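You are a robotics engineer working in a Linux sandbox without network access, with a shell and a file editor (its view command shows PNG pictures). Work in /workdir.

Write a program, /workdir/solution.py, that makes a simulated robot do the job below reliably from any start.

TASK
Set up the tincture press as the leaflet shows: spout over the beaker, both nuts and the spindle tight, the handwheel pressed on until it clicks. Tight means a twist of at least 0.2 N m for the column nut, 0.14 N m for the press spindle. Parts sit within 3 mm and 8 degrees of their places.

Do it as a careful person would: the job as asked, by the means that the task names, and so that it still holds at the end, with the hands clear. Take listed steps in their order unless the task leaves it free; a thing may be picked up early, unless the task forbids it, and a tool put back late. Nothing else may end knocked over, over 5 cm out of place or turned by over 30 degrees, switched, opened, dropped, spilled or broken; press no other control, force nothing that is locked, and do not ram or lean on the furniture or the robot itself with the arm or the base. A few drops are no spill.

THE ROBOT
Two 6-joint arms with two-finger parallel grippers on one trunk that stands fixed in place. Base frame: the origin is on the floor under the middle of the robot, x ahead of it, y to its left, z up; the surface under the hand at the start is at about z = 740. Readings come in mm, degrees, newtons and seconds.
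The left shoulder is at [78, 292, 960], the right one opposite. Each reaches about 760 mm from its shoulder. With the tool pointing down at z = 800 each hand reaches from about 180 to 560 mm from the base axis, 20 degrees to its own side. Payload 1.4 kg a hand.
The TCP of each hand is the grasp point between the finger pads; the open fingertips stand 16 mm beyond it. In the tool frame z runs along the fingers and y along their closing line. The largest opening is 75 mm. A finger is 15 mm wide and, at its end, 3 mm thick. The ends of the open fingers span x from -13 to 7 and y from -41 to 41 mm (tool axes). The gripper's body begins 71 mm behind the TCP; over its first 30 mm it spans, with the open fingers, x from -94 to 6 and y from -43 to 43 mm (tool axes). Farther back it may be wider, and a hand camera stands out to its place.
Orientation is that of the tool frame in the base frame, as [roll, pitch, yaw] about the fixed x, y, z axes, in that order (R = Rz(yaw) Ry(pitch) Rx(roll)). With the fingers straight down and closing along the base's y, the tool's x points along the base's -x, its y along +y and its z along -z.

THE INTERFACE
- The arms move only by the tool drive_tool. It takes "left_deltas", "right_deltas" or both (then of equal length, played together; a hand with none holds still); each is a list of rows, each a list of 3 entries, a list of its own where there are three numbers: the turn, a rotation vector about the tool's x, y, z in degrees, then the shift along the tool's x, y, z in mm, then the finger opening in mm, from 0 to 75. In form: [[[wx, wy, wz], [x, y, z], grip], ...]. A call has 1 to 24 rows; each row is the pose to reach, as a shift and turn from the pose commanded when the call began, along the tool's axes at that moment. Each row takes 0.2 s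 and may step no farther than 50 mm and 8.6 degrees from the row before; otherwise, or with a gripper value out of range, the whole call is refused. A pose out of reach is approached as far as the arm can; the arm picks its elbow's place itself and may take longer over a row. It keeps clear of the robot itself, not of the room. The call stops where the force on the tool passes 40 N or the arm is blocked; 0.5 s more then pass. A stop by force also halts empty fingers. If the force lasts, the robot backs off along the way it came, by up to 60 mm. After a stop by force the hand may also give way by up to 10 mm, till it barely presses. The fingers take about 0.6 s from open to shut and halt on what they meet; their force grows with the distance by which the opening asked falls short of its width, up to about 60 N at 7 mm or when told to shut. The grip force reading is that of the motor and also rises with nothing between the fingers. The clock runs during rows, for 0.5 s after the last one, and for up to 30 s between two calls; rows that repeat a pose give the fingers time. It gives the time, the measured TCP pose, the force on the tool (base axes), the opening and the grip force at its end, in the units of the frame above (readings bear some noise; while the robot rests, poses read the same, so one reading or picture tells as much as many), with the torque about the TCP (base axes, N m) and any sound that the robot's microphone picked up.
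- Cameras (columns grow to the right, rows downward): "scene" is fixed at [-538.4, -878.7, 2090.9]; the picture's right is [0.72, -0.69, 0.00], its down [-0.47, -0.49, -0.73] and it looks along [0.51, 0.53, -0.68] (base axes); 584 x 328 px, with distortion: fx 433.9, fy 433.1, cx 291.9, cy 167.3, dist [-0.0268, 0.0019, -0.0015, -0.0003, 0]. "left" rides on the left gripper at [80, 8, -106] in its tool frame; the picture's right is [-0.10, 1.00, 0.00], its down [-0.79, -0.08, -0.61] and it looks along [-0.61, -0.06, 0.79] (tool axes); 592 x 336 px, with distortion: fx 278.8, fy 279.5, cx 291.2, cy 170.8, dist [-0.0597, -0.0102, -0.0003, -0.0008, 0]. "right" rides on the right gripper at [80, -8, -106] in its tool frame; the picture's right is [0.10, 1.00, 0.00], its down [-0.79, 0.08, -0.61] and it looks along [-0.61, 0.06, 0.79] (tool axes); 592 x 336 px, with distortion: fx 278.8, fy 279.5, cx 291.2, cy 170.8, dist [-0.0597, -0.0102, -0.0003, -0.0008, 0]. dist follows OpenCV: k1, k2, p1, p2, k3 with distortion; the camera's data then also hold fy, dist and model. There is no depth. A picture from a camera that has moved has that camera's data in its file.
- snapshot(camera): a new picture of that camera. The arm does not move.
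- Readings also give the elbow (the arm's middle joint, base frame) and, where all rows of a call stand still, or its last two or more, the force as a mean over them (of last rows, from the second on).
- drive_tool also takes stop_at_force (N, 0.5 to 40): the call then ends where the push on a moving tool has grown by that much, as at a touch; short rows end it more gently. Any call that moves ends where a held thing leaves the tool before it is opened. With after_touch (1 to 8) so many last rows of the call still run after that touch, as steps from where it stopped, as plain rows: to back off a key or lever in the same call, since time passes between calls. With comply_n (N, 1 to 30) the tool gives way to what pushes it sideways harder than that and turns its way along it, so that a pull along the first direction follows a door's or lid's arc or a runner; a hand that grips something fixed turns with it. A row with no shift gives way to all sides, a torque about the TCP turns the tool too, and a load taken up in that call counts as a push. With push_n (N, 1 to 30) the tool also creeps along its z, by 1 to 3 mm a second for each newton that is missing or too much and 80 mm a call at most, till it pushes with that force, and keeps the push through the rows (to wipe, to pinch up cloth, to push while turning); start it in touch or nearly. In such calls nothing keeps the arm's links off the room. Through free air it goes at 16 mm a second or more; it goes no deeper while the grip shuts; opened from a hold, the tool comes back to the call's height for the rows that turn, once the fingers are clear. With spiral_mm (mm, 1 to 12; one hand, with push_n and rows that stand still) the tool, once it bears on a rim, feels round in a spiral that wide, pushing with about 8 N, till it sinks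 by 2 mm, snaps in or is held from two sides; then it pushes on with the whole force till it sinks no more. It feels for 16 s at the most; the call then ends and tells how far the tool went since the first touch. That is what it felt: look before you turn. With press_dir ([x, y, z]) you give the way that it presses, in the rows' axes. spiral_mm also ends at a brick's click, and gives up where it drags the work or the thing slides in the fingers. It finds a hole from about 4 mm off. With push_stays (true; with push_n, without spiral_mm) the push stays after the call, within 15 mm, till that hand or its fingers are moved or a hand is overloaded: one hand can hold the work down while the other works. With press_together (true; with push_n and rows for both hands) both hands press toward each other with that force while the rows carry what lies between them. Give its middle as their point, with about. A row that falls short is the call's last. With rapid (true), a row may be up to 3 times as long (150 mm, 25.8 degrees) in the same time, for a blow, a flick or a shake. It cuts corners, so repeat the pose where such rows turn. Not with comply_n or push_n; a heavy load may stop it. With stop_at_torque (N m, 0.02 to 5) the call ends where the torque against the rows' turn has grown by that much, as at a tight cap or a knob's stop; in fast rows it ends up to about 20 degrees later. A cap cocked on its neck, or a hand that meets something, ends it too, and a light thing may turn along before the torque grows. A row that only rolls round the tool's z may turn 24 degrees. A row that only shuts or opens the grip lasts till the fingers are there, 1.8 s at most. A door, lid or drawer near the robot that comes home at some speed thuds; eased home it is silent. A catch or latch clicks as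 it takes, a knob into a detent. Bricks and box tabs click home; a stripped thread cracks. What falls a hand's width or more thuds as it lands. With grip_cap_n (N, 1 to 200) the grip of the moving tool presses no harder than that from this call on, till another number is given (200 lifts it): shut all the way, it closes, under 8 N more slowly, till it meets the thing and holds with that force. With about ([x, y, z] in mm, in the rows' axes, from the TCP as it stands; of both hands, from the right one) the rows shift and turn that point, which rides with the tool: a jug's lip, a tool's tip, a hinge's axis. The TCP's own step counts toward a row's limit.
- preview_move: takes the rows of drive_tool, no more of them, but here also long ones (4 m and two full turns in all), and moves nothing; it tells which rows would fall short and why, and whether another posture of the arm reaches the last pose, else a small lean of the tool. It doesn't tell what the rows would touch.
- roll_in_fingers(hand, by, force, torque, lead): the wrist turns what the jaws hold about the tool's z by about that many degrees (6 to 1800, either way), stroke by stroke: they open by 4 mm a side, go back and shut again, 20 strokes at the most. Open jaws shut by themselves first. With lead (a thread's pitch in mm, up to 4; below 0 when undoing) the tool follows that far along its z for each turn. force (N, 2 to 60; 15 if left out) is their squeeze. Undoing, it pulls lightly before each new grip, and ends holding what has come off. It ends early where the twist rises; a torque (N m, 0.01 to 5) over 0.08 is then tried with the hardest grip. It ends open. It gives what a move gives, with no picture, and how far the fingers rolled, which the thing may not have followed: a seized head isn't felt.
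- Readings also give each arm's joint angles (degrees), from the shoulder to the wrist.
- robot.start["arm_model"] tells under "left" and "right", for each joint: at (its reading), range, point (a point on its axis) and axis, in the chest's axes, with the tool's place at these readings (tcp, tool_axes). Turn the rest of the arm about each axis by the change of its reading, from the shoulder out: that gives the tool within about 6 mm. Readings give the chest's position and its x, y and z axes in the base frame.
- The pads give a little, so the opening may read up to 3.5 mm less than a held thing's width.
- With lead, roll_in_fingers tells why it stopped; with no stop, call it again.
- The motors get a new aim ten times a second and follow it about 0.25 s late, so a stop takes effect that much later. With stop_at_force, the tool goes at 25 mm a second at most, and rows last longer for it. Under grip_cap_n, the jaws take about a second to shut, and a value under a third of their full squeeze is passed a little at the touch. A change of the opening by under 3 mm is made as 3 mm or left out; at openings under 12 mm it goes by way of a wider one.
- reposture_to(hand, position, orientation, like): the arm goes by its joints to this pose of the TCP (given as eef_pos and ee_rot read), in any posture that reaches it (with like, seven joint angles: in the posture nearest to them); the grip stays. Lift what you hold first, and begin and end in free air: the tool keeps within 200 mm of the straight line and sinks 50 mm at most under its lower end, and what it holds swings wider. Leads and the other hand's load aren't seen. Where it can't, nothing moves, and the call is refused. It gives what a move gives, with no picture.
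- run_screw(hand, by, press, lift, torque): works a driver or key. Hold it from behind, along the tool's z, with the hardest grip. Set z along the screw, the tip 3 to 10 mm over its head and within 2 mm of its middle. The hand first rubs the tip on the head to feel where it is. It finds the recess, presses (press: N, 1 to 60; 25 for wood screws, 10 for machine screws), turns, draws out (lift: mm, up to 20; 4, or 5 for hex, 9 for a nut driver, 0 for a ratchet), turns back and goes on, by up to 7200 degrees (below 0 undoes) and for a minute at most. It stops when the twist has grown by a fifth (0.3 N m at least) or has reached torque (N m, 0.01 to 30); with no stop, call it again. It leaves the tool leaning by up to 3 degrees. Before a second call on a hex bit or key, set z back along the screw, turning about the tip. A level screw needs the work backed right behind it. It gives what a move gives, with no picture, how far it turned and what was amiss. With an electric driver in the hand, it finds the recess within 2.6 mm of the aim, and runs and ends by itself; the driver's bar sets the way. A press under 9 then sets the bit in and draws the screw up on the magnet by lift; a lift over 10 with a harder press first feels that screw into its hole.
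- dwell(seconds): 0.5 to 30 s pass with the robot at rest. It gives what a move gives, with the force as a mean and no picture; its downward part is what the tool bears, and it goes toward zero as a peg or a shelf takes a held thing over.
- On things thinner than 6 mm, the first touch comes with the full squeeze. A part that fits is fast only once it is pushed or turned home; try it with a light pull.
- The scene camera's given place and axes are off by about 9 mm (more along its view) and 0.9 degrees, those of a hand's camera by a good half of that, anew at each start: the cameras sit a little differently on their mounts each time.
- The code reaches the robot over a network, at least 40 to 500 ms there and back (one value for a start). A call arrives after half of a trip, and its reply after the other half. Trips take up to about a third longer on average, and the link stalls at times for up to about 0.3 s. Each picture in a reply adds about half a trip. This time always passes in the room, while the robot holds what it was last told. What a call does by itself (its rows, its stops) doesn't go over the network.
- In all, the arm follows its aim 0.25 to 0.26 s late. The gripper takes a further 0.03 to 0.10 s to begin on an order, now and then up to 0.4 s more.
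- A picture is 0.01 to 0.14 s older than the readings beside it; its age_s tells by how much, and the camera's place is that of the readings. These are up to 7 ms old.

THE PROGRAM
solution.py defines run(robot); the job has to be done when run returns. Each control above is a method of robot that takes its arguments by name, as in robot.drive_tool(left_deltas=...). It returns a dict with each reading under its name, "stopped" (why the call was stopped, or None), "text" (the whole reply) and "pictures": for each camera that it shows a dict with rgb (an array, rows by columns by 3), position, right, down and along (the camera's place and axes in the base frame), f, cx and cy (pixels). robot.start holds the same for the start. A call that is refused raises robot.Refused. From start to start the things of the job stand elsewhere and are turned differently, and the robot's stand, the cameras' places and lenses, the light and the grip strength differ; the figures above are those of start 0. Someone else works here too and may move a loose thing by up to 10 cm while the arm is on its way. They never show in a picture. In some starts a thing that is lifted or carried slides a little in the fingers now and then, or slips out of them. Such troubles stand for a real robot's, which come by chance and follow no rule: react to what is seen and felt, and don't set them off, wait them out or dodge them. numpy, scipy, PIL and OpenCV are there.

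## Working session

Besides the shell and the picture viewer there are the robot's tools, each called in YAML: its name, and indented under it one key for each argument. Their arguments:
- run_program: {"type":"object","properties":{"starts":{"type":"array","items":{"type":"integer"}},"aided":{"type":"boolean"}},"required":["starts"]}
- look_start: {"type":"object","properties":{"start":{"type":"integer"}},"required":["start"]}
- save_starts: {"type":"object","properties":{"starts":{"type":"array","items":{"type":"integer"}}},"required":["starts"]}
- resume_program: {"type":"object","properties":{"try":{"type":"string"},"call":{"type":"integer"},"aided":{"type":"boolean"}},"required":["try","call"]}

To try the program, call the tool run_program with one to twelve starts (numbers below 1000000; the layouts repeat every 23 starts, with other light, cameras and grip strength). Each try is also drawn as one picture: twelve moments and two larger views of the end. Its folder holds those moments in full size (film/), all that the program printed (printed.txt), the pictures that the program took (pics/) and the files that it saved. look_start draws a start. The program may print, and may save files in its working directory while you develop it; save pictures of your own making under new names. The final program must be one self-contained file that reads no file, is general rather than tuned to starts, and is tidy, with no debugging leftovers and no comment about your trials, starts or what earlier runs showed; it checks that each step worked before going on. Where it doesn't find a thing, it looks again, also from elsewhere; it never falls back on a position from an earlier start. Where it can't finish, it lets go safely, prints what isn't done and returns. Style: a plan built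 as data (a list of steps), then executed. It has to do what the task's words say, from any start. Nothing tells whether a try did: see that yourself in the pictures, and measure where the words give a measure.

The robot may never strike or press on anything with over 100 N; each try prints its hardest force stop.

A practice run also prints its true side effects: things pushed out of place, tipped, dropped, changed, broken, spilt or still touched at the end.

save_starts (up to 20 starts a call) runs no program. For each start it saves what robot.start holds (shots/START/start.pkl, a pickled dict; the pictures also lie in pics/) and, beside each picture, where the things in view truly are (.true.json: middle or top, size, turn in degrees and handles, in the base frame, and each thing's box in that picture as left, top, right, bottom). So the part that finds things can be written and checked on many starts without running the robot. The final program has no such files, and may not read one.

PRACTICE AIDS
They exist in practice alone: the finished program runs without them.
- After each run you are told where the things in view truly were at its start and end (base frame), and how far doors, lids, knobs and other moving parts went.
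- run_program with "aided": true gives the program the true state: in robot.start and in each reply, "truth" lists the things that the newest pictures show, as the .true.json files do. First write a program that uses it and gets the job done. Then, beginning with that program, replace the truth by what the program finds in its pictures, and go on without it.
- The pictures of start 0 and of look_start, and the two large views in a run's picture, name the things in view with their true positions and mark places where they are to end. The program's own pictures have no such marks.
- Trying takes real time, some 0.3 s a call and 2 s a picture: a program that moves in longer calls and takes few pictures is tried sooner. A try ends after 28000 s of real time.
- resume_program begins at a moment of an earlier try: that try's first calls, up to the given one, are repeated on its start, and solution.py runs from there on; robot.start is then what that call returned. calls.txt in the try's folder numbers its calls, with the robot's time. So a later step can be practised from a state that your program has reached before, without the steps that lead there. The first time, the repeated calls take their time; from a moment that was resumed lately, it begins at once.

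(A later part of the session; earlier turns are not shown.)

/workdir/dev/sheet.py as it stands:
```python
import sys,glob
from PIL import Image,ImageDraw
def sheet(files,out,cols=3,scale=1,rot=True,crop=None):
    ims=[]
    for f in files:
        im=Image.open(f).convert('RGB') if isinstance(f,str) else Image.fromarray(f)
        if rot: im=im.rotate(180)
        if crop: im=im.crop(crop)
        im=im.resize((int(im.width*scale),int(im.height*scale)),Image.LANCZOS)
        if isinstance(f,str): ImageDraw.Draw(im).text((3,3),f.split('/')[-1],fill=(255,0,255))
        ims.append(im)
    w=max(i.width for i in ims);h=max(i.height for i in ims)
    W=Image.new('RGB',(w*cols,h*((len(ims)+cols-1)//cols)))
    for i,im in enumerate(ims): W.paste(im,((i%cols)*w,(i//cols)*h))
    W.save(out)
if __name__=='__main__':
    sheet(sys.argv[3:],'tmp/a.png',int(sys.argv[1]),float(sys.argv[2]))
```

```bash
cd /workdir; cut -c1-260 runs/011_start6/notes.txt; echo; cut -c1-230 runs/011_start17/notes.txt; ls runs/011_start6/*.jpg | xargs -n1 basename | tr '\n' ' '
```

```text
offsets [-0.6 -1.4  2.1 -1.9  0.3 -2.6] [ 2.6  2.4 -2.9  3.6  3.8  0.9]
dither 0 [0.02, 0.23, 0.33, -0.01, 0.11, 0.03, -0.73, 0.95, -3.3] [0.17, 0.35, 0.3, 0.13, 0.21, 0.19, 1.31, 1.05, 1.5]
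dither 1 [0.09, 0.37, 0.51, 0.02, 0.16, 0.1, -1.58, 0.04, -5.19] [0.07, 0.16, 0.19, 0.08, 0.09, 0.05, 0.94, 0.22, 0.57]
dither 2 [0.08, 0.48, 0.33, 0.03, 0.16, 0.11, -0.82, -0.75, -4.99] [0.18, 0.15, 0.2, 0.17, 0.25, 0.19, 0.49, 0.76, 0.67]
dither 3 [0.05, 0.29, 0.34, 0.05, 0.07, -0.02, -1.12, -0.08, -3.82] [0.08, 0.14, 0.09, 0.08, 0.1, 0.12, 0.3, 0.6, 0.72]
dither 4 [0.03, 0.14, 0.45, -0.02, 0.08, -0.02, -1.24, 0.45, -3.34] [0.11, 0.1, 0.24, 0.09, 0.13, 0.06, 0.98, 0.43, 0.92]
dither 5 [0.06, 0.58, 0.31, 0.06, 0.15, 0.14, -0.72, -0.2, -5.53] [0.06, 0.17, 0.23, 0.17, 0.16, 0.14, 0.76, 0.73, 0.71]
see hover # 42 k 2 wheel [ 342.7 -471.1  740. ] y55.2 t0.0 s0.86 | truth wheel [334.0, -458.0, 749.0] y54.0 t0
down # 43 t 89.6 r at [ 334.1 -464.4  758.6] err [-8.6  6.6  1.6] defl [-0.2  0.9 -0.  -2.2 -0.2 -0.5] F [-1.5, 2.2, 5.3] [-0.17, 0.18, -0.09] open 74.9 0.0
see around # 44 k 3 wheel [ 344.2 -471.   740. ] y56.7 t0.0 s0.78 | truth wheel [334.0, -458.0, 749.0] y54.0 t0
shut # 45 t 92.2 r at [ 344.3 -470.7  762.3]  defl [-0.2  0.9 -0.  -0.3 -0.3 -0.4] F [-2.2, 1.4, 3.0] [-0.01, 0.06, -0.03] open 56.5 29.5
see held # 47 k 4 wheel [ 334.1 -465.9  787.5] y56.5 t1.9 s0.79 | truth wheel [330.0, -457.0, 798.0] y55.0 t1
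  in hand [ 7. -1. 24.]
lifted # 47 t 93.9 r at [ 335.7 -465.6  812.5]  defl [-0.  -1.2 -0.7  0.6  0.  -0.1] F [0.9, 0.4, -3.4] [-0.01, -0.05, -0.03] open 56.5 28.4
see under # 51 k 6 wheel [ 379.2 -105.9 1014.7] y153.1 t81.2 s0.89 | truth wheel [378.0, -124.0, 1005.0] y151.0 t82
see under # 53 k 7 wheel [ 381.1 -106.4 1013.2] y153.4 t81.7 s0.70 | truth wheel [377.0, -124.0, 1005.0] y151.0 t82
see hover # 61 k 8 block [ 219.5 -175.7  740. ] y-180.0 t0.0 s0.21 | truth block [230.0, -182.0, 752.0] y180.0 t0
down # 62 t 122.4 r at [ 214.3 -181.4  788.5] err [-5.2 -5.8 30.5] defl [  0.4   9.    2.5 -12.7   0.2   0.4] F [0.1, -1.3, 2.3] [0.01, 0.11, 0.06] open 65.9 0.0
see around # 63 k 9 block [ 223.5 -177.7  740. ] y-180.0 t0.0 s0.00 | truth block [230.0, -182.0, 752.0] y180.0 t0
shut # 64 t 126.6 r at [ 217.2 -179.7  786.7]  defl [  0.6   8.6   2.4 -11.2   0.2   0.4] F [0.5, -0.7, 1.9] [-0.01, 0.05, -0.05] open 0.0 9.9
see held # 66 k 10 block [ 220.5 -180.3  803.5] y179.9 t1.1 s0.00 | truth block [230.0, -182.0, 752.0] y180.0 t0
  in hand [ 5.3 -2.  46.9]
lifted # 66 t 127.9 r at [ 214.8 -181.8  850.4]  defl [ 0.1 -0.4  0.5 -1.4  0.   0. ] F [0.6, -1.0, -3.4] [0.07, -0.02, 0.08] open 0.0 9.4
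see under # 70 k 12 block [ 394.8  -92.2 1020.9] y171.1 t77.4 s0.15 | truth block [230.0, -182.0, 752.0] y180.0 t0
see under # 72 k 13 block [ 395.1  -91.7 1021.2] y171.7 t77.2 s0.25 | truth block [230.0, -182.0, 752.0] y180.0 t0
see hover # 80 k 14 spindle [ 259.5 -382.4  742.8] y-140.1 t83.0 s0.58 | truth spindle [288.0, -357.0, 751.0] y-139.0 t83
down # 81 t 156.9 r at [ 288.4 -354.8  755.5] err [-19.3 -14.3  -0.2] defl [ 1.9 -0.1  0.5 -4.2 -3.2  0.7] F [-5.5, 4.0, 25.2] [-0.64, -0.02, -0.14] open 46.8 0.1
see around # 82 k 15 spindle [ 257.6 -385.2  739.6] y-140.9 t83.0 s0.45 | truth spindle [288.0, -357.0, 751.0] y-139.0 t83
  # 83 drive_tool stops so far: 1, the hardest at 40 N | stopped in row 1 (right hand): the force on the tool passed its limit at 40 N (the readings are from after the stop); the commanded pose is now the measured one
Traceback (most recent call last):
  File "solution.py", line 897, in run
    try:f(robot)
        ~^^^^^^^
  File "solution.py", line 917, in run
    jump(R,park[R]);grab(R,t,at,yaw,15,w,cap=30);G=home@inverse(t.local)
                    ~~~~^^^^^^^^^^^^^^^^^^^^^^^^
  File "solution.py", line 892, in grab
    a.run([a.aim]*5,0,grip_cap_n=cap);st(a,'shut');t.attach(a,(2,2,1.5,2,2,3))
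    ~~~~~^^^^^^^^^^^^^^^^^^^^^^^^^^^^
  File "solution.py", line 751, in run
    return drive({self: (rows, grips)}, **options)
  File "solution.py", line 795, in drive
    raise Setback(reply["stopped"])
<run_path>.Setback: stopped in row 1 (right hand): the force on the tool passed its limit at 40 N (the readings are from after the stop); the commanded pose is now the measured one


offsets [ 0.4 -0.6  0.1  0.7  1.  -1.9] [ 0.7  3.7 -4.6  4.2  2.2 -2.6]
above # 18 t 25.4 l at [517.2 329.6 761.9] err [-2.8 -0.4  6.9] defl [-0.   0.   0.1 -0.4  0.  -0.1] F [-1.5, 0.0, 0.0] [-0.01, -0.03, -0.01] open 0.0 36.0
press 0 # 19 t 28.3 l at [517.  330.4 759.9] err [-3.   0.4  4.9] defl [ 0.   0.9  0.1 -1.2 -0.1 -0.1] F [-3.1, -1.0, 3.8] [0.05, 0.0, 0.0] open 0.0 35.6
press -5 # 20 t 31.1 l at [516.9 330.4 759.8] err [-3.1  0.4  4.8] defl [ 0.1  1.6  0.1 -1.7  0.  -0.2] F [-2.3, 0.0, 5.0] [0.04, 0.08, 0.02] open 0.0 36.0
press -10 # 21 t 34.0 l at [516.9 328.8 759.5] err [-3.1 -1.2  4.5] defl [-0.1  2.1  0.3 -2.6  0.  -0.2] F [-1.6, 1.0, 9.1] [0.0, 0.09, 0.01] open 0.0 35.6
press -20 # 22 t 36.9 l at [516.9 329.3 759.1] err [-3.1 -0.7  4.1] defl [-0.1  3.5  0.3 -3.9 -0.3 -0.3] F [-8.4, -1.3, 11.9] [0.06, -0.01, -0.03] open 0.0 36.1
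press -30 # 23 t 39.7 l at [516.8 330.2 758.5] err [-3.2  0.2  3.5] defl [ 0.   4.5  1.  -6.  -0.2 -0.2] F [-7.8, -1.7, 16.8] [0.01, 0.01, -0.02] open 0.0 36.2
press -15 # 24 t 42.6 l at [516.8 329.5 759.1] err [-3.2 -0.5  4.1] defl [-0.1  2.8  0.4 -3.3 -0.2 -0.3] F [-7.0, -0.7, 10.4] [0.04, 0.0, 0.04] open 0.0 35.4
press 0 # 25 t 45.4 l at [516.9 329.  759.9] err [-3.1 -1.   4.9] defl [-0.1  0.9  0.1 -1.1  0.1 -0.1] F [-3.6, 0.7, 4.0] [0.03, -0.01, 0.02] open 0.0 35.8
column [615.3 107.3 890. ]
see col # 29 k 2 base [603.4  32.3 740. ] y-84.7 t0.0 s0.56 | truth base [601.0, 33.0, 842.0] y-84.0 t0
shut # 31 t 59.3 l at [616.3 106.2 883.4] err [-2.4  0.2 -6.6] defl [ 0.1 -0.4 -0.2 -0.   0.3 -0.1] F [1.2, -0.4, 0.1] [-0.06, 0.04, -0.14] open 15.5 51.9
see col # 32 k 3 base [607.7  32.8 740. ] y-84.8 t0.0 s0.53 | truth base [601.0, 34.0, 842.0] y-84.0 t0
pull # 33 t 62.0 l at [593.2 115.8 882.6] err [14.5  9.8 -7.4] defl [ 1.3 -2.3  1.   2.6 -1.4 -0.2] F [11.8, -1.4, -0.1] [-0.26, 0.09, 0.01] open 15.5 52.5
see pull # 34 k 4 base [593.9  35.5 743.8] y-79.8 t0.2 s0.50 | truth base [589.0, 42.0, 842.0] y-77.0 t0
pull # 35 t 65.2 l at [550.1 125.4 882.2] err [11.5 19.4 -7.8] defl [ 1.9 -1.5  0.1  1.7 -2.8 -0.9] F [8.5, 2.6, -1.9] [-0.35, 0.09, 0.03] open 15.9 52.0
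see pull # 36 k 5 base [565.1  42.2 742. ] y-72.4 t0.7 s0.29 | truth base [564.0, 53.0, 842.0] y-64.0 t0
turn # 37 t 67.6 l at [543.1 125.7 882.1] err [ 4.4 19.7 -7.9] defl [ 1.9 -1.2 -0.6  0.5 -1.2  1.3] F [1.1, 4.7, -2.2] [-0.44, 0.16, -0.33] open 15.5 52.0
see turn # 38 k 6 base [567.3  48.6 742.5] y-63.9 t1.8 s0.58 | truth base [559.0, 54.0, 842.0] y-61.0 t0
turn # 39 t 69.7 l at [530.8 125.9 881.9] err [-7.9 19.9 -8.1] defl [ 1.6  0.9 -1.5 -1.7 -0.4  0.9] F [-5.8, 8.0, -0.7] [-0.62, -0.02, -0.33] open 15.5 52.1
see turn # 40 k 7 base [562.6  54.5 740.7] y-59.4 t0.2 s0.56 | truth base [551.0, 54.0, 843.0] y-57.0 t0
turn # 41 t 72.1 l at [533.5 123.9 882.2] err [-5.1 17.9 -7.8] defl [ 0.6 -0.3  0.3 -3.5 -3.3 -1.6] F [1.1, 0.2, 2.9] [-0.12, 0.0, 0.3] open 15.5 51.9
see turn # 42 k 8 base [541.5  44.8 740.3] y-83.8 t0.8 s0.19 | truth base [550.0, 54.0, 842.0] y-57.0 t0
side # 43 t 74.7 l at [533.3 132.1 882.2] err [ -5.3 -23.9  -7.8] defl [-2.2 -1.7  0.5  1.   2.  -0.8] F [6.1, -7.2, -3.2] [0.26, -0.12, 0.14] open 15.2 52.3
see side # 44 k 9 base [542.2  53.4 741.6] y-74.8 t0.5 s0.23 | truth base [545.0, 56.0, 843.0] y-59.0 t0
lift # 45 t 77.0 l at [530.2 136.9 882.3] err [ -8.5 -19.1 -17.7] defl [-1.8 -2.5 -1.2  1.9  2.8 -0.2] F [1.3, -5.6, -7.7] [0.01, -0.24, -0.08] open 14.8 51.8
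see lift # 46 k 10 base [548.2  59.8 741. ] y-66.7 t1.0 s0.36 | truth base [542.0, 62.0, 843.0] y-59.0 t0
lift # 47 t 79.6 l at [526.6 142.3 882.7] err [-12.  -13.7 -27.3] defl [-1.4 -3.1 -1.7  1.4  2.6 -0.3] F [1.1, -4.6, -8.3] [-0.03, -0.21, 0.01] open 14.8 51.9
see lift # 48 k 11 base [548.   68.8 743.1] y-60.6 t2.0 s0.56 | truth base [537.0, 68.0, 842.0] y-59.0 t0
lift # 49 t 82.3 l at [518.4 151.1 882.6] err [-20.2  -4.9 -37.4] defl [-1.  -3.6 -2.  -1.   1.5 -0.3] F [-1.2, -1.6, -11.0] [-0.02, -0.17, 0.01] open 14.8 51.4
see lift # 50 k 12 base [538.2  80.6 744.5] y-58.5 t1.0 s0.61 | truth base [530.0, 77.0, 843.0] y-58.0 t0
down # 51 t 84.5 l at [518.2 151.8 880.9] err [-20.5  -4.2  -9.1] defl [-1.  -0.6  0.9 -5.5  1.6 -0.3] F [0.8, -3.8, 2.9] [0.24, 0.09, 0.04] open 14.8 52.0
see down # 52 k 13 base [539.2  79.2 744.8] y-58.6 t0.2 s0.80 | truth base [530.0, 78.0, 842.0] y-58.0 t0
see end # 56 k 14 base [536.4  73.3 742.1] y-58.4 t0.6 s0.85 | truth base [530.0, 78.0, 842.0] y-58.0 t0
o001_survey_l.jpg o002_hover_r.jpg o003_around_r.jpg o004_held_r.jpg o005_under_l.jpg o006_under_r.jpg o007_under_l.jpg o008_hover_r.jpg o009_around_r.jpg o010_held_r.jpg o011_under_l.jpg o012_under_r.jpg o013_under_l.jpg o014_hover_r.jpg o015_around_r.jpg 
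```

```bash
cd /workdir && python - <<'E'
import sys,glob;sys.path.insert(0,'dev')
from sheet import sheet
d='runs/011_start6/'
sheet([d+f for f in 'o002_hover_r.jpg o003_around_r.jpg o004_held_r.jpg o005_under_l.jpg o007_under_l.jpg o008_hover_r.jpg o009_around_r.jpg o014_hover_r.jpg o015_around_r.jpg'.split()],'tmp/a.png',3,.6,rot=False)
E
```

```text
(no output)
```

View /workdir/tmp/a.png

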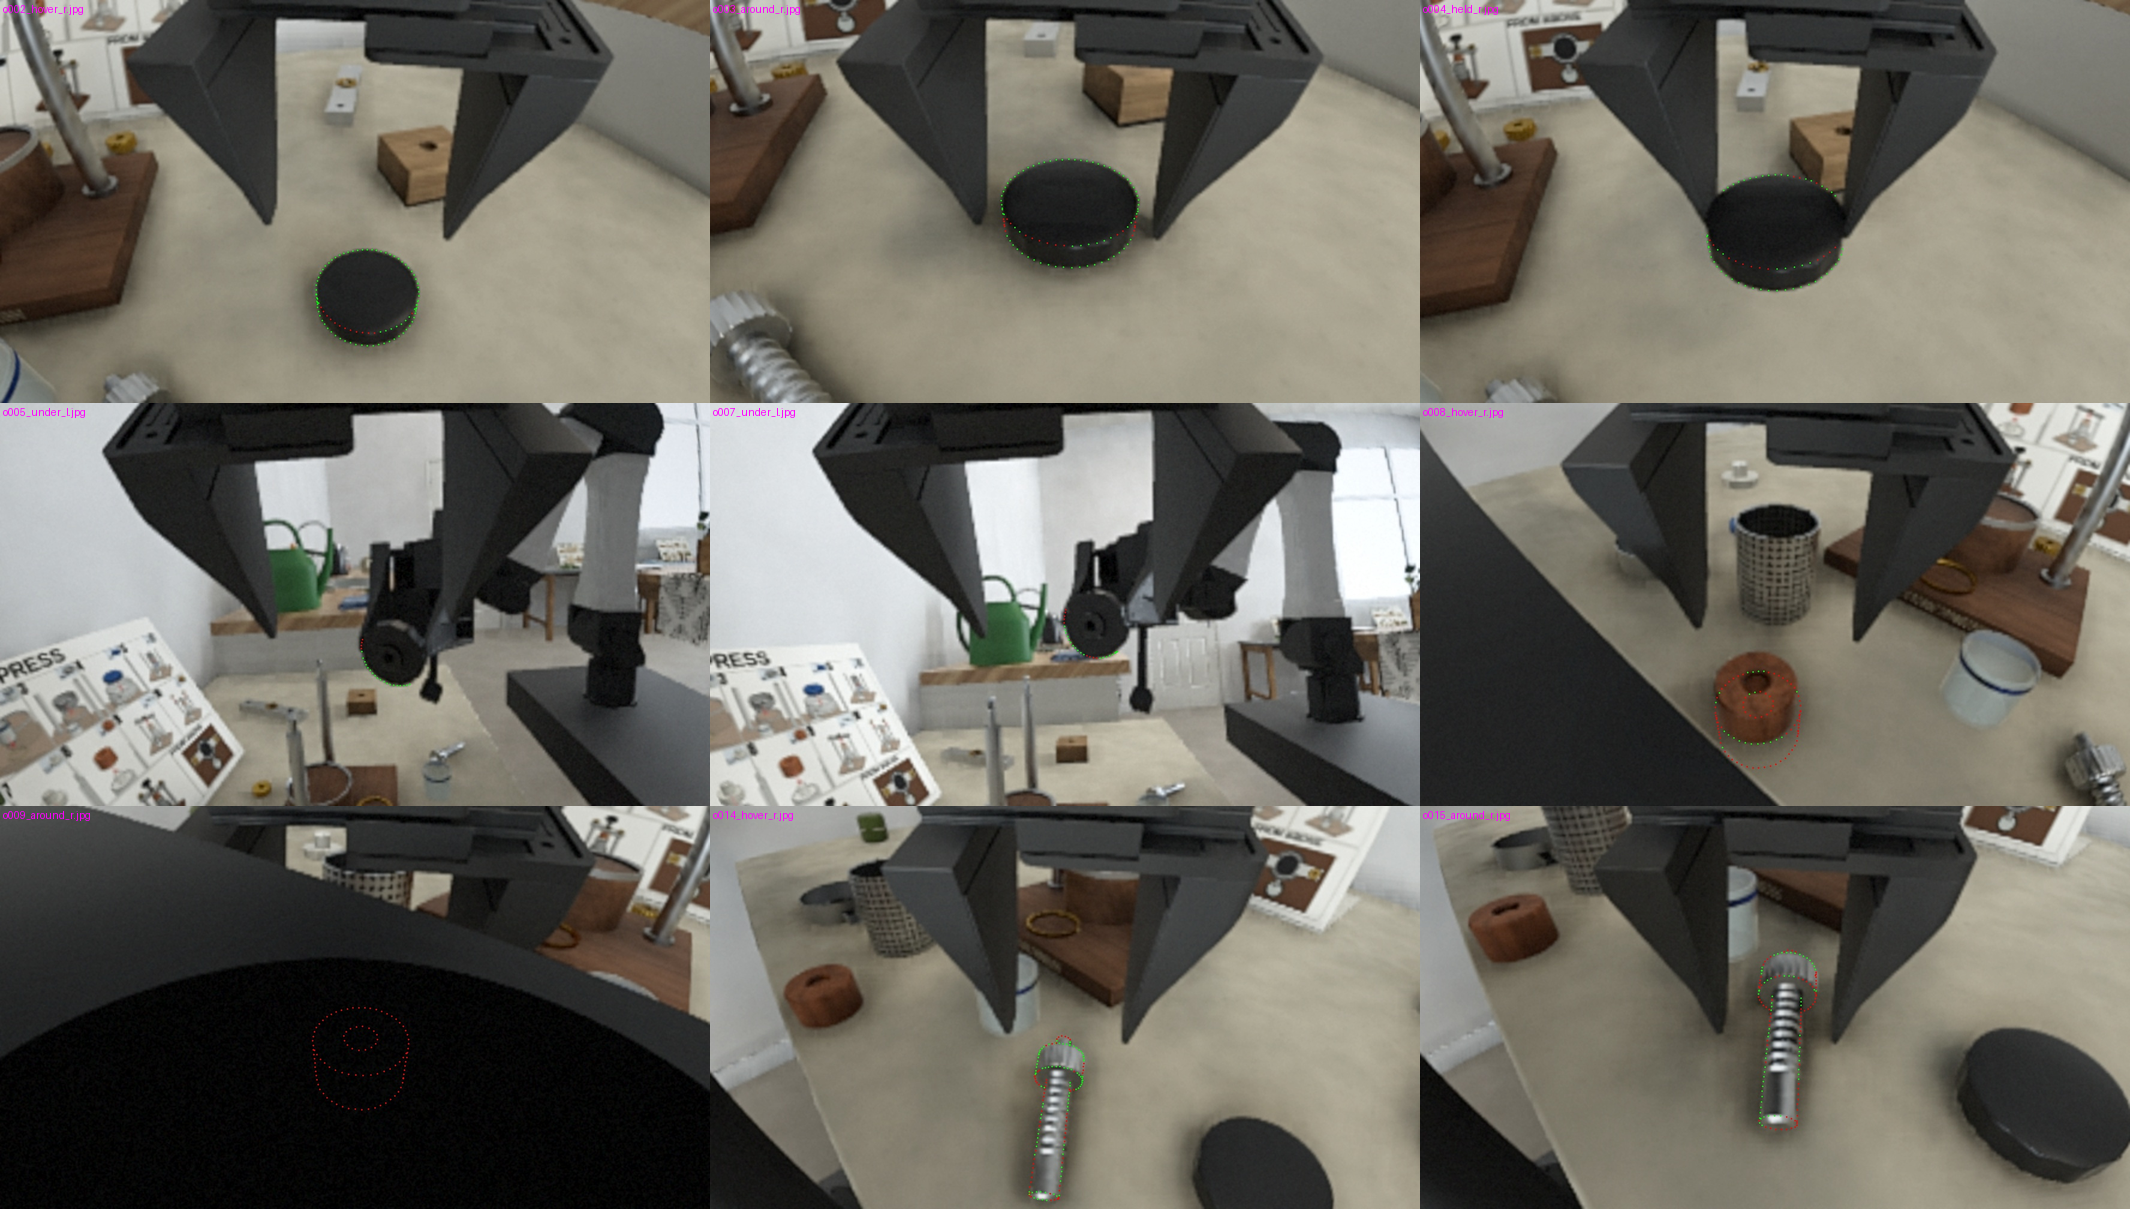

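```bash
cd /workdir && cat src/a_geometry.py src/b_shapes.py
```

```text
import itertools
import math
from dataclasses import dataclass, field

import cv2
import numpy as np
from scipy.optimize import linear_sum_assignment
from scipy.spatial.transform import Rotation

# ---------------------------------------------------------------- geometry (mm, degrees)

TABLE = 740.0
UP = np.array([0.0, 0.0, 1.0])
DOWN = np.diag([-1.0, 1.0, -1.0])


def rot_x(a):
    c, s = math.cos(math.radians(a)), math.sin(math.radians(a))
    return np.array([[1, 0, 0], [0, c, -s], [0, s, c]])


def rot_y(a):
    c, s = math.cos(math.radians(a)), math.sin(math.radians(a))
    return np.array([[c, 0, s], [0, 1, 0], [-s, 0, c]])


def rot_z(a):
    c, s = math.cos(math.radians(a)), math.sin(math.radians(a))
    return np.array([[c, -s, 0], [s, c, 0], [0, 0, 1]])


def rot(vector):
    return cv2.Rodrigues(np.radians(np.asarray(vector, float)))[0]


def rotvec(R):
    return Rotation.from_matrix(R).as_rotvec(degrees=True)


def pose(R=None, p=None):
    T = np.eye(4)
    if R is not None:
        T[:3, :3] = R
    if p is not None:
        T[:3, 3] = p
    return T


def inverse(T):
    return pose(T[:3, :3].T, -T[:3, :3].T @ T[:3, 3])


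def apply(T, points):
    return np.asarray(points, float) @ T[:3, :3].T + T[:3, 3]


def shifted(T, by):
    return pose(T[:3, :3], T[:3, 3] + by)


def raised(T, by):
    return shifted(T, by * UP)


def turned(T, angle, about):
    """T after a turn round the vertical through a point."""
    R = rot_z(angle)
    return pose(R @ T[:3, :3], R @ (T[:3, 3] - about) + about)


def between(A, B, t):
    return pose(A[:3, :3] @ rot(rotvec(A[:3, :3].T @ B[:3, :3]) * t), A[:3, 3] * (1 - t) + B[:3, 3] * t)


def on_table(x, y, yaw=0.0):
    return pose(rot_z(yaw), [x, y, TABLE])


def hand_pose(p, yaw, pitch):
    """The fingers close level and point `pitch` off straight down, towards `yaw`."""
    return pose(rot_z(yaw) @ rot_y(-pitch) @ DOWN, p)


def wrap(angle, period=360.0):
    return (angle + period / 2) % period - period / 2


def bearing(v):
    return math.degrees(math.atan2(v[1], v[0]))


def heading(v):
    return np.array([math.cos(math.radians(v)), math.sin(math.radians(v)), 0.0])


def yaw_of(T):
    return bearing(T[:3, 0])


def tilt_of(T):
    return math.degrees(math.acos(min(1.0, T[2, 2])))


def norm(v):
    return float(np.linalg.norm(v))


def grid(*axes):
    return np.stack(np.meshgrid(*axes, indexing="ij"), -1).reshape(-1, len(axes))


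def span(half, step):
    n = int(half / step + 1e-6)
    return np.arange(-n, n + 1) * step


# ---------------------------------------------------------------- arm kinematics

SIGN = {"left": 1, "right": -1}
LOW = np.array([-148.0, -88, 2, -88, 2, -118])
HIGH = np.array([173.0, 118, 175, 88, 178, 118])
UPPER_ARM, FOREARM, WRIST = 264.0, np.array([245.0, 0, 60]), 74.0
HAND = np.array([44.0, 0, 166.3])


def shoulder(side):
    return np.array([60.0, 300.0 * SIGN[side], 960.0])


def chain(side, q):
    """A point on each joint's axis, the axes, and the tool's pose."""
    s = SIGN[side]
    A1 = rot_z(-s * q[0])
    A2 = A1 @ rot_y(q[1])
    A3 = A2 @ rot_y(q[2] - 90)
    A4 = A3 @ rot_y(q[3] - 90)
    A5 = A4 @ rot_x(s * (q[4] - 90))
    R = A5 @ rot_z(s * q[5]) @ DOWN
    p1 = shoulder(side)
    p2 = p1 + 20 * A1[:, 0]
    p3 = p2 + UPPER_ARM * A2[:, 2]
    p4 = p3 + A3 @ FOREARM
    p5 = p4 - WRIST * A4[:, 2]
    axes = [-s * UP, A1[:, 1], A1[:, 1], A1[:, 1], s * A4[:, 0], s * A5[:, 2]]
    return np.array([p1, p2, p3, p4, p5, p5]), np.array(axes), pose(R, p5 + R @ HAND)


def forward(side, q):
    return chain(side, q)[2]


def solve(side, T):
    """The joint angles for a tool pose, or None if it is too far away."""
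    s = SIGN[side]
    w = T[:3, 3] - T[:3, :3] @ HAND - shoulder(side)
    azimuth = bearing(w)
    M = rot_z(-azimuth) @ T[:3, :3] @ DOWN
    lean = math.atan2(M[0, 2], M[2, 2])
    swing = math.asin(max(-1.0, min(1.0, -M[1, 2])))
    roll = math.atan2(M[1, 0], M[1, 1])
    r = math.hypot(w[0], w[1]) - 20 + WRIST * math.sin(lean)
    z = w[2] + WRIST * math.cos(lean)
    fore = math.hypot(FOREARM[0], FOREARM[2])
    c = (r * r + z * z - UPPER_ARM ** 2 - fore ** 2) / (2 * UPPER_ARM * fore)
    if abs(c) > 1:
        return None
    bend = math.acos(c)
    q2 = math.degrees(math.atan2(r, z) - math.atan2(fore * math.sin(bend), UPPER_ARM + fore * c))
    q3 = math.degrees(bend + math.atan2(FOREARM[2], FOREARM[0]))
    return np.array([-s * azimuth, q2, q3, math.degrees(lean) + 180 - q2 - q3,
                     90 + s * math.degrees(swing), s * math.degrees(roll)])


def slack(q):
    """How many degrees the joints are from their limits and the elbow from being stretched."""
    return -99.0 if q is None else min((q - LOW).min(), (HIGH - q).min(), q[2] - 26)


def twists(side, q, about):
    """Per degree of each joint: the shift of a point riding on the tool, and the tool's turn."""
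    points, axes, _ = chain(side, q)
    return np.vstack([np.radians(np.cross(axes, about - points)).T, axes.T])


# ---------------------------------------------------------------- shapes of the parts

def circle(r, z, at, step):
    n = max(10, int(2 * math.pi * r / step))
    a = (np.arange(n) + 0.5) * 2 * math.pi / n
    return (np.c_[at[0] + r * np.cos(a), at[1] + r * np.sin(a), np.full(n, z)],
            np.c_[-np.sin(a), np.cos(a), np.zeros(n)])


def segment(a, b, step):
    a, b = np.asarray(a, float), np.asarray(b, float)
    n = max(2, int(norm(b - a) / step))
    return a + (b - a) * ((np.arange(n) + 0.5) / n)[:, None], np.tile((b - a) / norm(b - a), (n, 1))


@dataclass
class Drum:
    """A cylinder along the part's z. `shows` names its plain edges: top, bottom, sides."""
    r: float
    z0: float
    z1: float
    shows: str = "tbs"
    at: tuple = (0.0, 0.0)
    hollow: bool = False
    wire = False

    def edges(self, eye, step):
        found = [circle(self.r, z, self.at, step) for z, key in ((self.z1, "t"), (self.z0, "b")) if key in self.shows]
        if "s" in self.shows:
            away = eye[:2] - self.at
            half = math.degrees(math.acos(min(1.0, self.r / max(norm(away), 1e-6))))
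            for angle in (bearing(away) - half, bearing(away) + half):
                foot = np.r_[self.at, 0.0] + self.r * heading(angle)
                found.append(segment(foot + self.z0 * UP, foot + self.z1 * UP, step))
        return found

    def hides(self, points, rays, near):
        o = points[:, :2] - self.at
        a, b = (rays[:, :2] ** 2).sum(1), (o * rays[:, :2]).sum(1)
        disc = b * b - a * ((o * o).sum(1) - (self.r - 0.3) ** 2)
        root = np.sqrt(np.maximum(disc, 0))
        enter, leave = (-b - root) / a, (-b + root) / a
        za, zb = (self.z0 + 0.3 - points[:, 2]) / rays[:, 2], (self.z1 - 0.3 - points[:, 2]) / rays[:, 2]
        low, high = np.maximum(np.minimum(za, zb), near), np.minimum(np.maximum(za, zb), 1)
        if self.hollow:
            return (disc > 0) & (((enter > low) & (enter < high)) | ((leave > low) & (leave < high)))
        return (disc > 0) & (np.maximum(enter, low) < np.minimum(leave, high))

    def distance(self, points):
        radial = np.hypot(points[:, 0] - self.at[0], points[:, 1] - self.at[1]) - self.r
        axial = np.maximum(self.z0 - points[:, 2], points[:, 2] - self.z1)
        return np.hypot(np.maximum(radial, 0), np.maximum(axial, 0)) + np.minimum(np.maximum(radial, axial), 0)

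    def corners(self):
        return grid([self.at[0] - self.r, self.at[0] + self.r], [self.at[1] - self.r, self.at[1] + self.r],
                    [self.z0, self.z1])


@dataclass
class Box:
    low: tuple
    high: tuple
    shows: bool = True
    wire = False

    def edges(self, eye, step):
        pairs = itertools.combinations(self.corners(), 2) if self.shows else ()
        return [segment(a, b, step) for a, b in pairs if np.count_nonzero(a != b) == 1]

    def hides(self, points, rays, near):
        a, b = (np.add(self.low, 0.3) - points) / rays, (np.subtract(self.high, 0.3) - points) / rays
        return np.maximum(np.minimum(a, b).max(1), near) < np.minimum(np.maximum(a, b).min(1), 1)

    def distance(self, points):
        out = np.maximum(self.low - points, points - self.high)
        return np.linalg.norm(np.maximum(out, 0), axis=1) + np.minimum(out.max(1), 0)

    def corners(self):
        return grid(*zip(self.low, self.high))


@dataclass
class Ring:
    """A circle drawn on a part: the edge of a hole, or the middle of a thin wire."""
    r: float
    z: float
    at: tuple = (0.0, 0.0)
    wire: bool = False

    def edges(self, eye, step):
        return [circle(self.r, self.z, self.at, step)]


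class Shape:
    def __init__(self, *pieces, step=3.0):
        self.pieces, self.step = pieces, step
        self.solids = [p for p in pieces if not isinstance(p, Ring)]
        corners = np.vstack([p.corners() for p in self.solids])
        self.low, self.high = corners.min(0), corners.max(0)
        self.middle = (self.low + self.high) / 2
        self.radius = norm(self.high - self.low) / 2
        self.height = self.high[2]

    def outline(self, eye):
        """Points on the edges as seen from `eye`, their directions, and which are wires."""
        found = [(p, d, np.full(len(p), piece.wire)) for piece in self.pieces for p, d in piece.edges(eye, self.step)]
        return tuple(np.concatenate(column) for column in zip(*found))

    def hides(self, eye, points):
        rays = eye - points
        rays[np.abs(rays) < 1e-6] = 1e-6
        near = 1 / np.linalg.norm(rays, axis=1)
        return np.any([solid.hides(points, rays, near) for solid in self.solids], axis=0)

    def distance(self, points):
        return np.min([solid.distance(points) for solid in self.solids], axis=0)


PEDESTAL = (0.0, 22.0)
BEAKER_RING = (0.0, -45.5)
COLUMNS = ((72.0, 22.0), (-72.0, 22.0))
BOARD_TOP, PEDESTAL_TOP, COLUMN_TOP, STUD_TOP = 18.0, 64.0, 178.5, 205.0

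SHAPES = {
    "base": Shape(Box((-100, -78, 0), (100, 78, BOARD_TOP)), Drum(42, BOARD_TOP, PEDESTAL_TOP, "bs", PEDESTAL),
                  Ring(40.5, 65.6, PEDESTAL, True), Ring(23.1, 19.9, BEAKER_RING, True),
                  *[piece for at in COLUMNS for piece in (
                      Drum(12.4, BOARD_TOP, 23.7, "t", at), Drum(7.7, 26, COLUMN_TOP, "ts", at),
                      Drum(3.9, COLUMN_TOP, STUD_TOP, "ts", at))], step=4.0),
    "beaker": Shape(Drum(20, 0, 40, hollow=True), Ring(20, 36, wire=True)),
    "pan": Shape(Drum(38, 0, 22, "bs", hollow=True), Ring(37.4, 22, wire=True), Box((-6, -61.6, 10), (6, -38, 18))),
    "plate": Shape(Drum(26.3, 0, 10, "tb"), Ring(4, 10)),
    "basket": Shape(Drum(29, 0, 70, "bs", hollow=True), Ring(28.4, 70, wire=True)),
    "herb": Shape(Drum(23.7, 1, 47)),
    "piston": Shape(Drum(26.5, 0, 12), Drum(10.8, 12, 29.5, "ts")),
    "block": Shape(Drum(22, 0, 24), Ring(7.8, 24)),
    "bar": Shape(Box((-88, -15, 0), (88, 15, 17.8)), Drum(13.5, 17.8, 22, "t"),
                 Ring(4.2, 17.8, (72, 0)), Ring(4.2, 17.8, (-72, 0))),
    "nut": Shape(Drum(14, 4, 14), Drum(9, 0, 4, ""), Ring(3.8, 14), step=2.0),
    "spindle": Shape(Drum(6.5, 0, 58, "bs"), Drum(13, 58, 73), Drum(4, 73, 85, "ts"), step=2.0),
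    "wheel": Shape(Drum(29, 6, 18), Drum(12, 0, 6, "")),
    "rest": Shape(Box((-32, -32, 0), (32, 32, 34)), Ring(7, 34)),
}

# Straight edges of the left gripper's fingers with the jaws shut; the right one is its mirror image.
FINGER_EDGES = np.array([
    [-8.36, -0.12, 13.25, -43.27, -1.68, -27.13], [7.11, -2.64, 12.95, 6.61, -7.1, -9.8],
    [7.1, -8.47, -15.53, 6.92, -22.85, -49.58], [3.0, -24.25, -62.44, -10.0, -24.28, -62.4],
    [-7.64, 0.12, 12.42, -36.09, 1.47, -20.13], [7.04, 3.04, 13.08, 6.91, 6.75, -7.13],
    [7.08, 7.59, -12.45, 6.64, 20.31, -41.87], [5.44, 24.47, -50.0, 4.77, 25.06, -63.89]])
FINGER_DARK_SIDE = np.array([1, -1, -1, -1, -1, 1, 1, 1])
FINGER_HULLS = (
    [[7, 0, 16], [-8, 0, 16], [7, 3, 16], [7, 7, -10], [-29, 0, -10], [-29, 4, -10]],
    [[7, 7, -10], [7, 0, -10], [-29, 0, -10], [7, 24, -47], [6, 25, -66], [-60, 0, -47], [-30, 25, -66],
     [-60, 0, -66], [6, 0, -66]])


def gripper_hulls(side, opening):
    """Convex pieces of the gripper, in the tool's frame."""
    half = opening / 2
    hulls = [(np.array(hull, float) + [0, half, 0]) * [1, way, 1] for hull in FINGER_HULLS for way in (1, -1)]
    hulls.append(grid([-10, 7], [half - 33, half + 20], [-76, -65]) * [1, SIGN[side], 1])
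    hulls.append(grid([-60, 6], [-43, 43], [-100, -75]))
    return hulls
```

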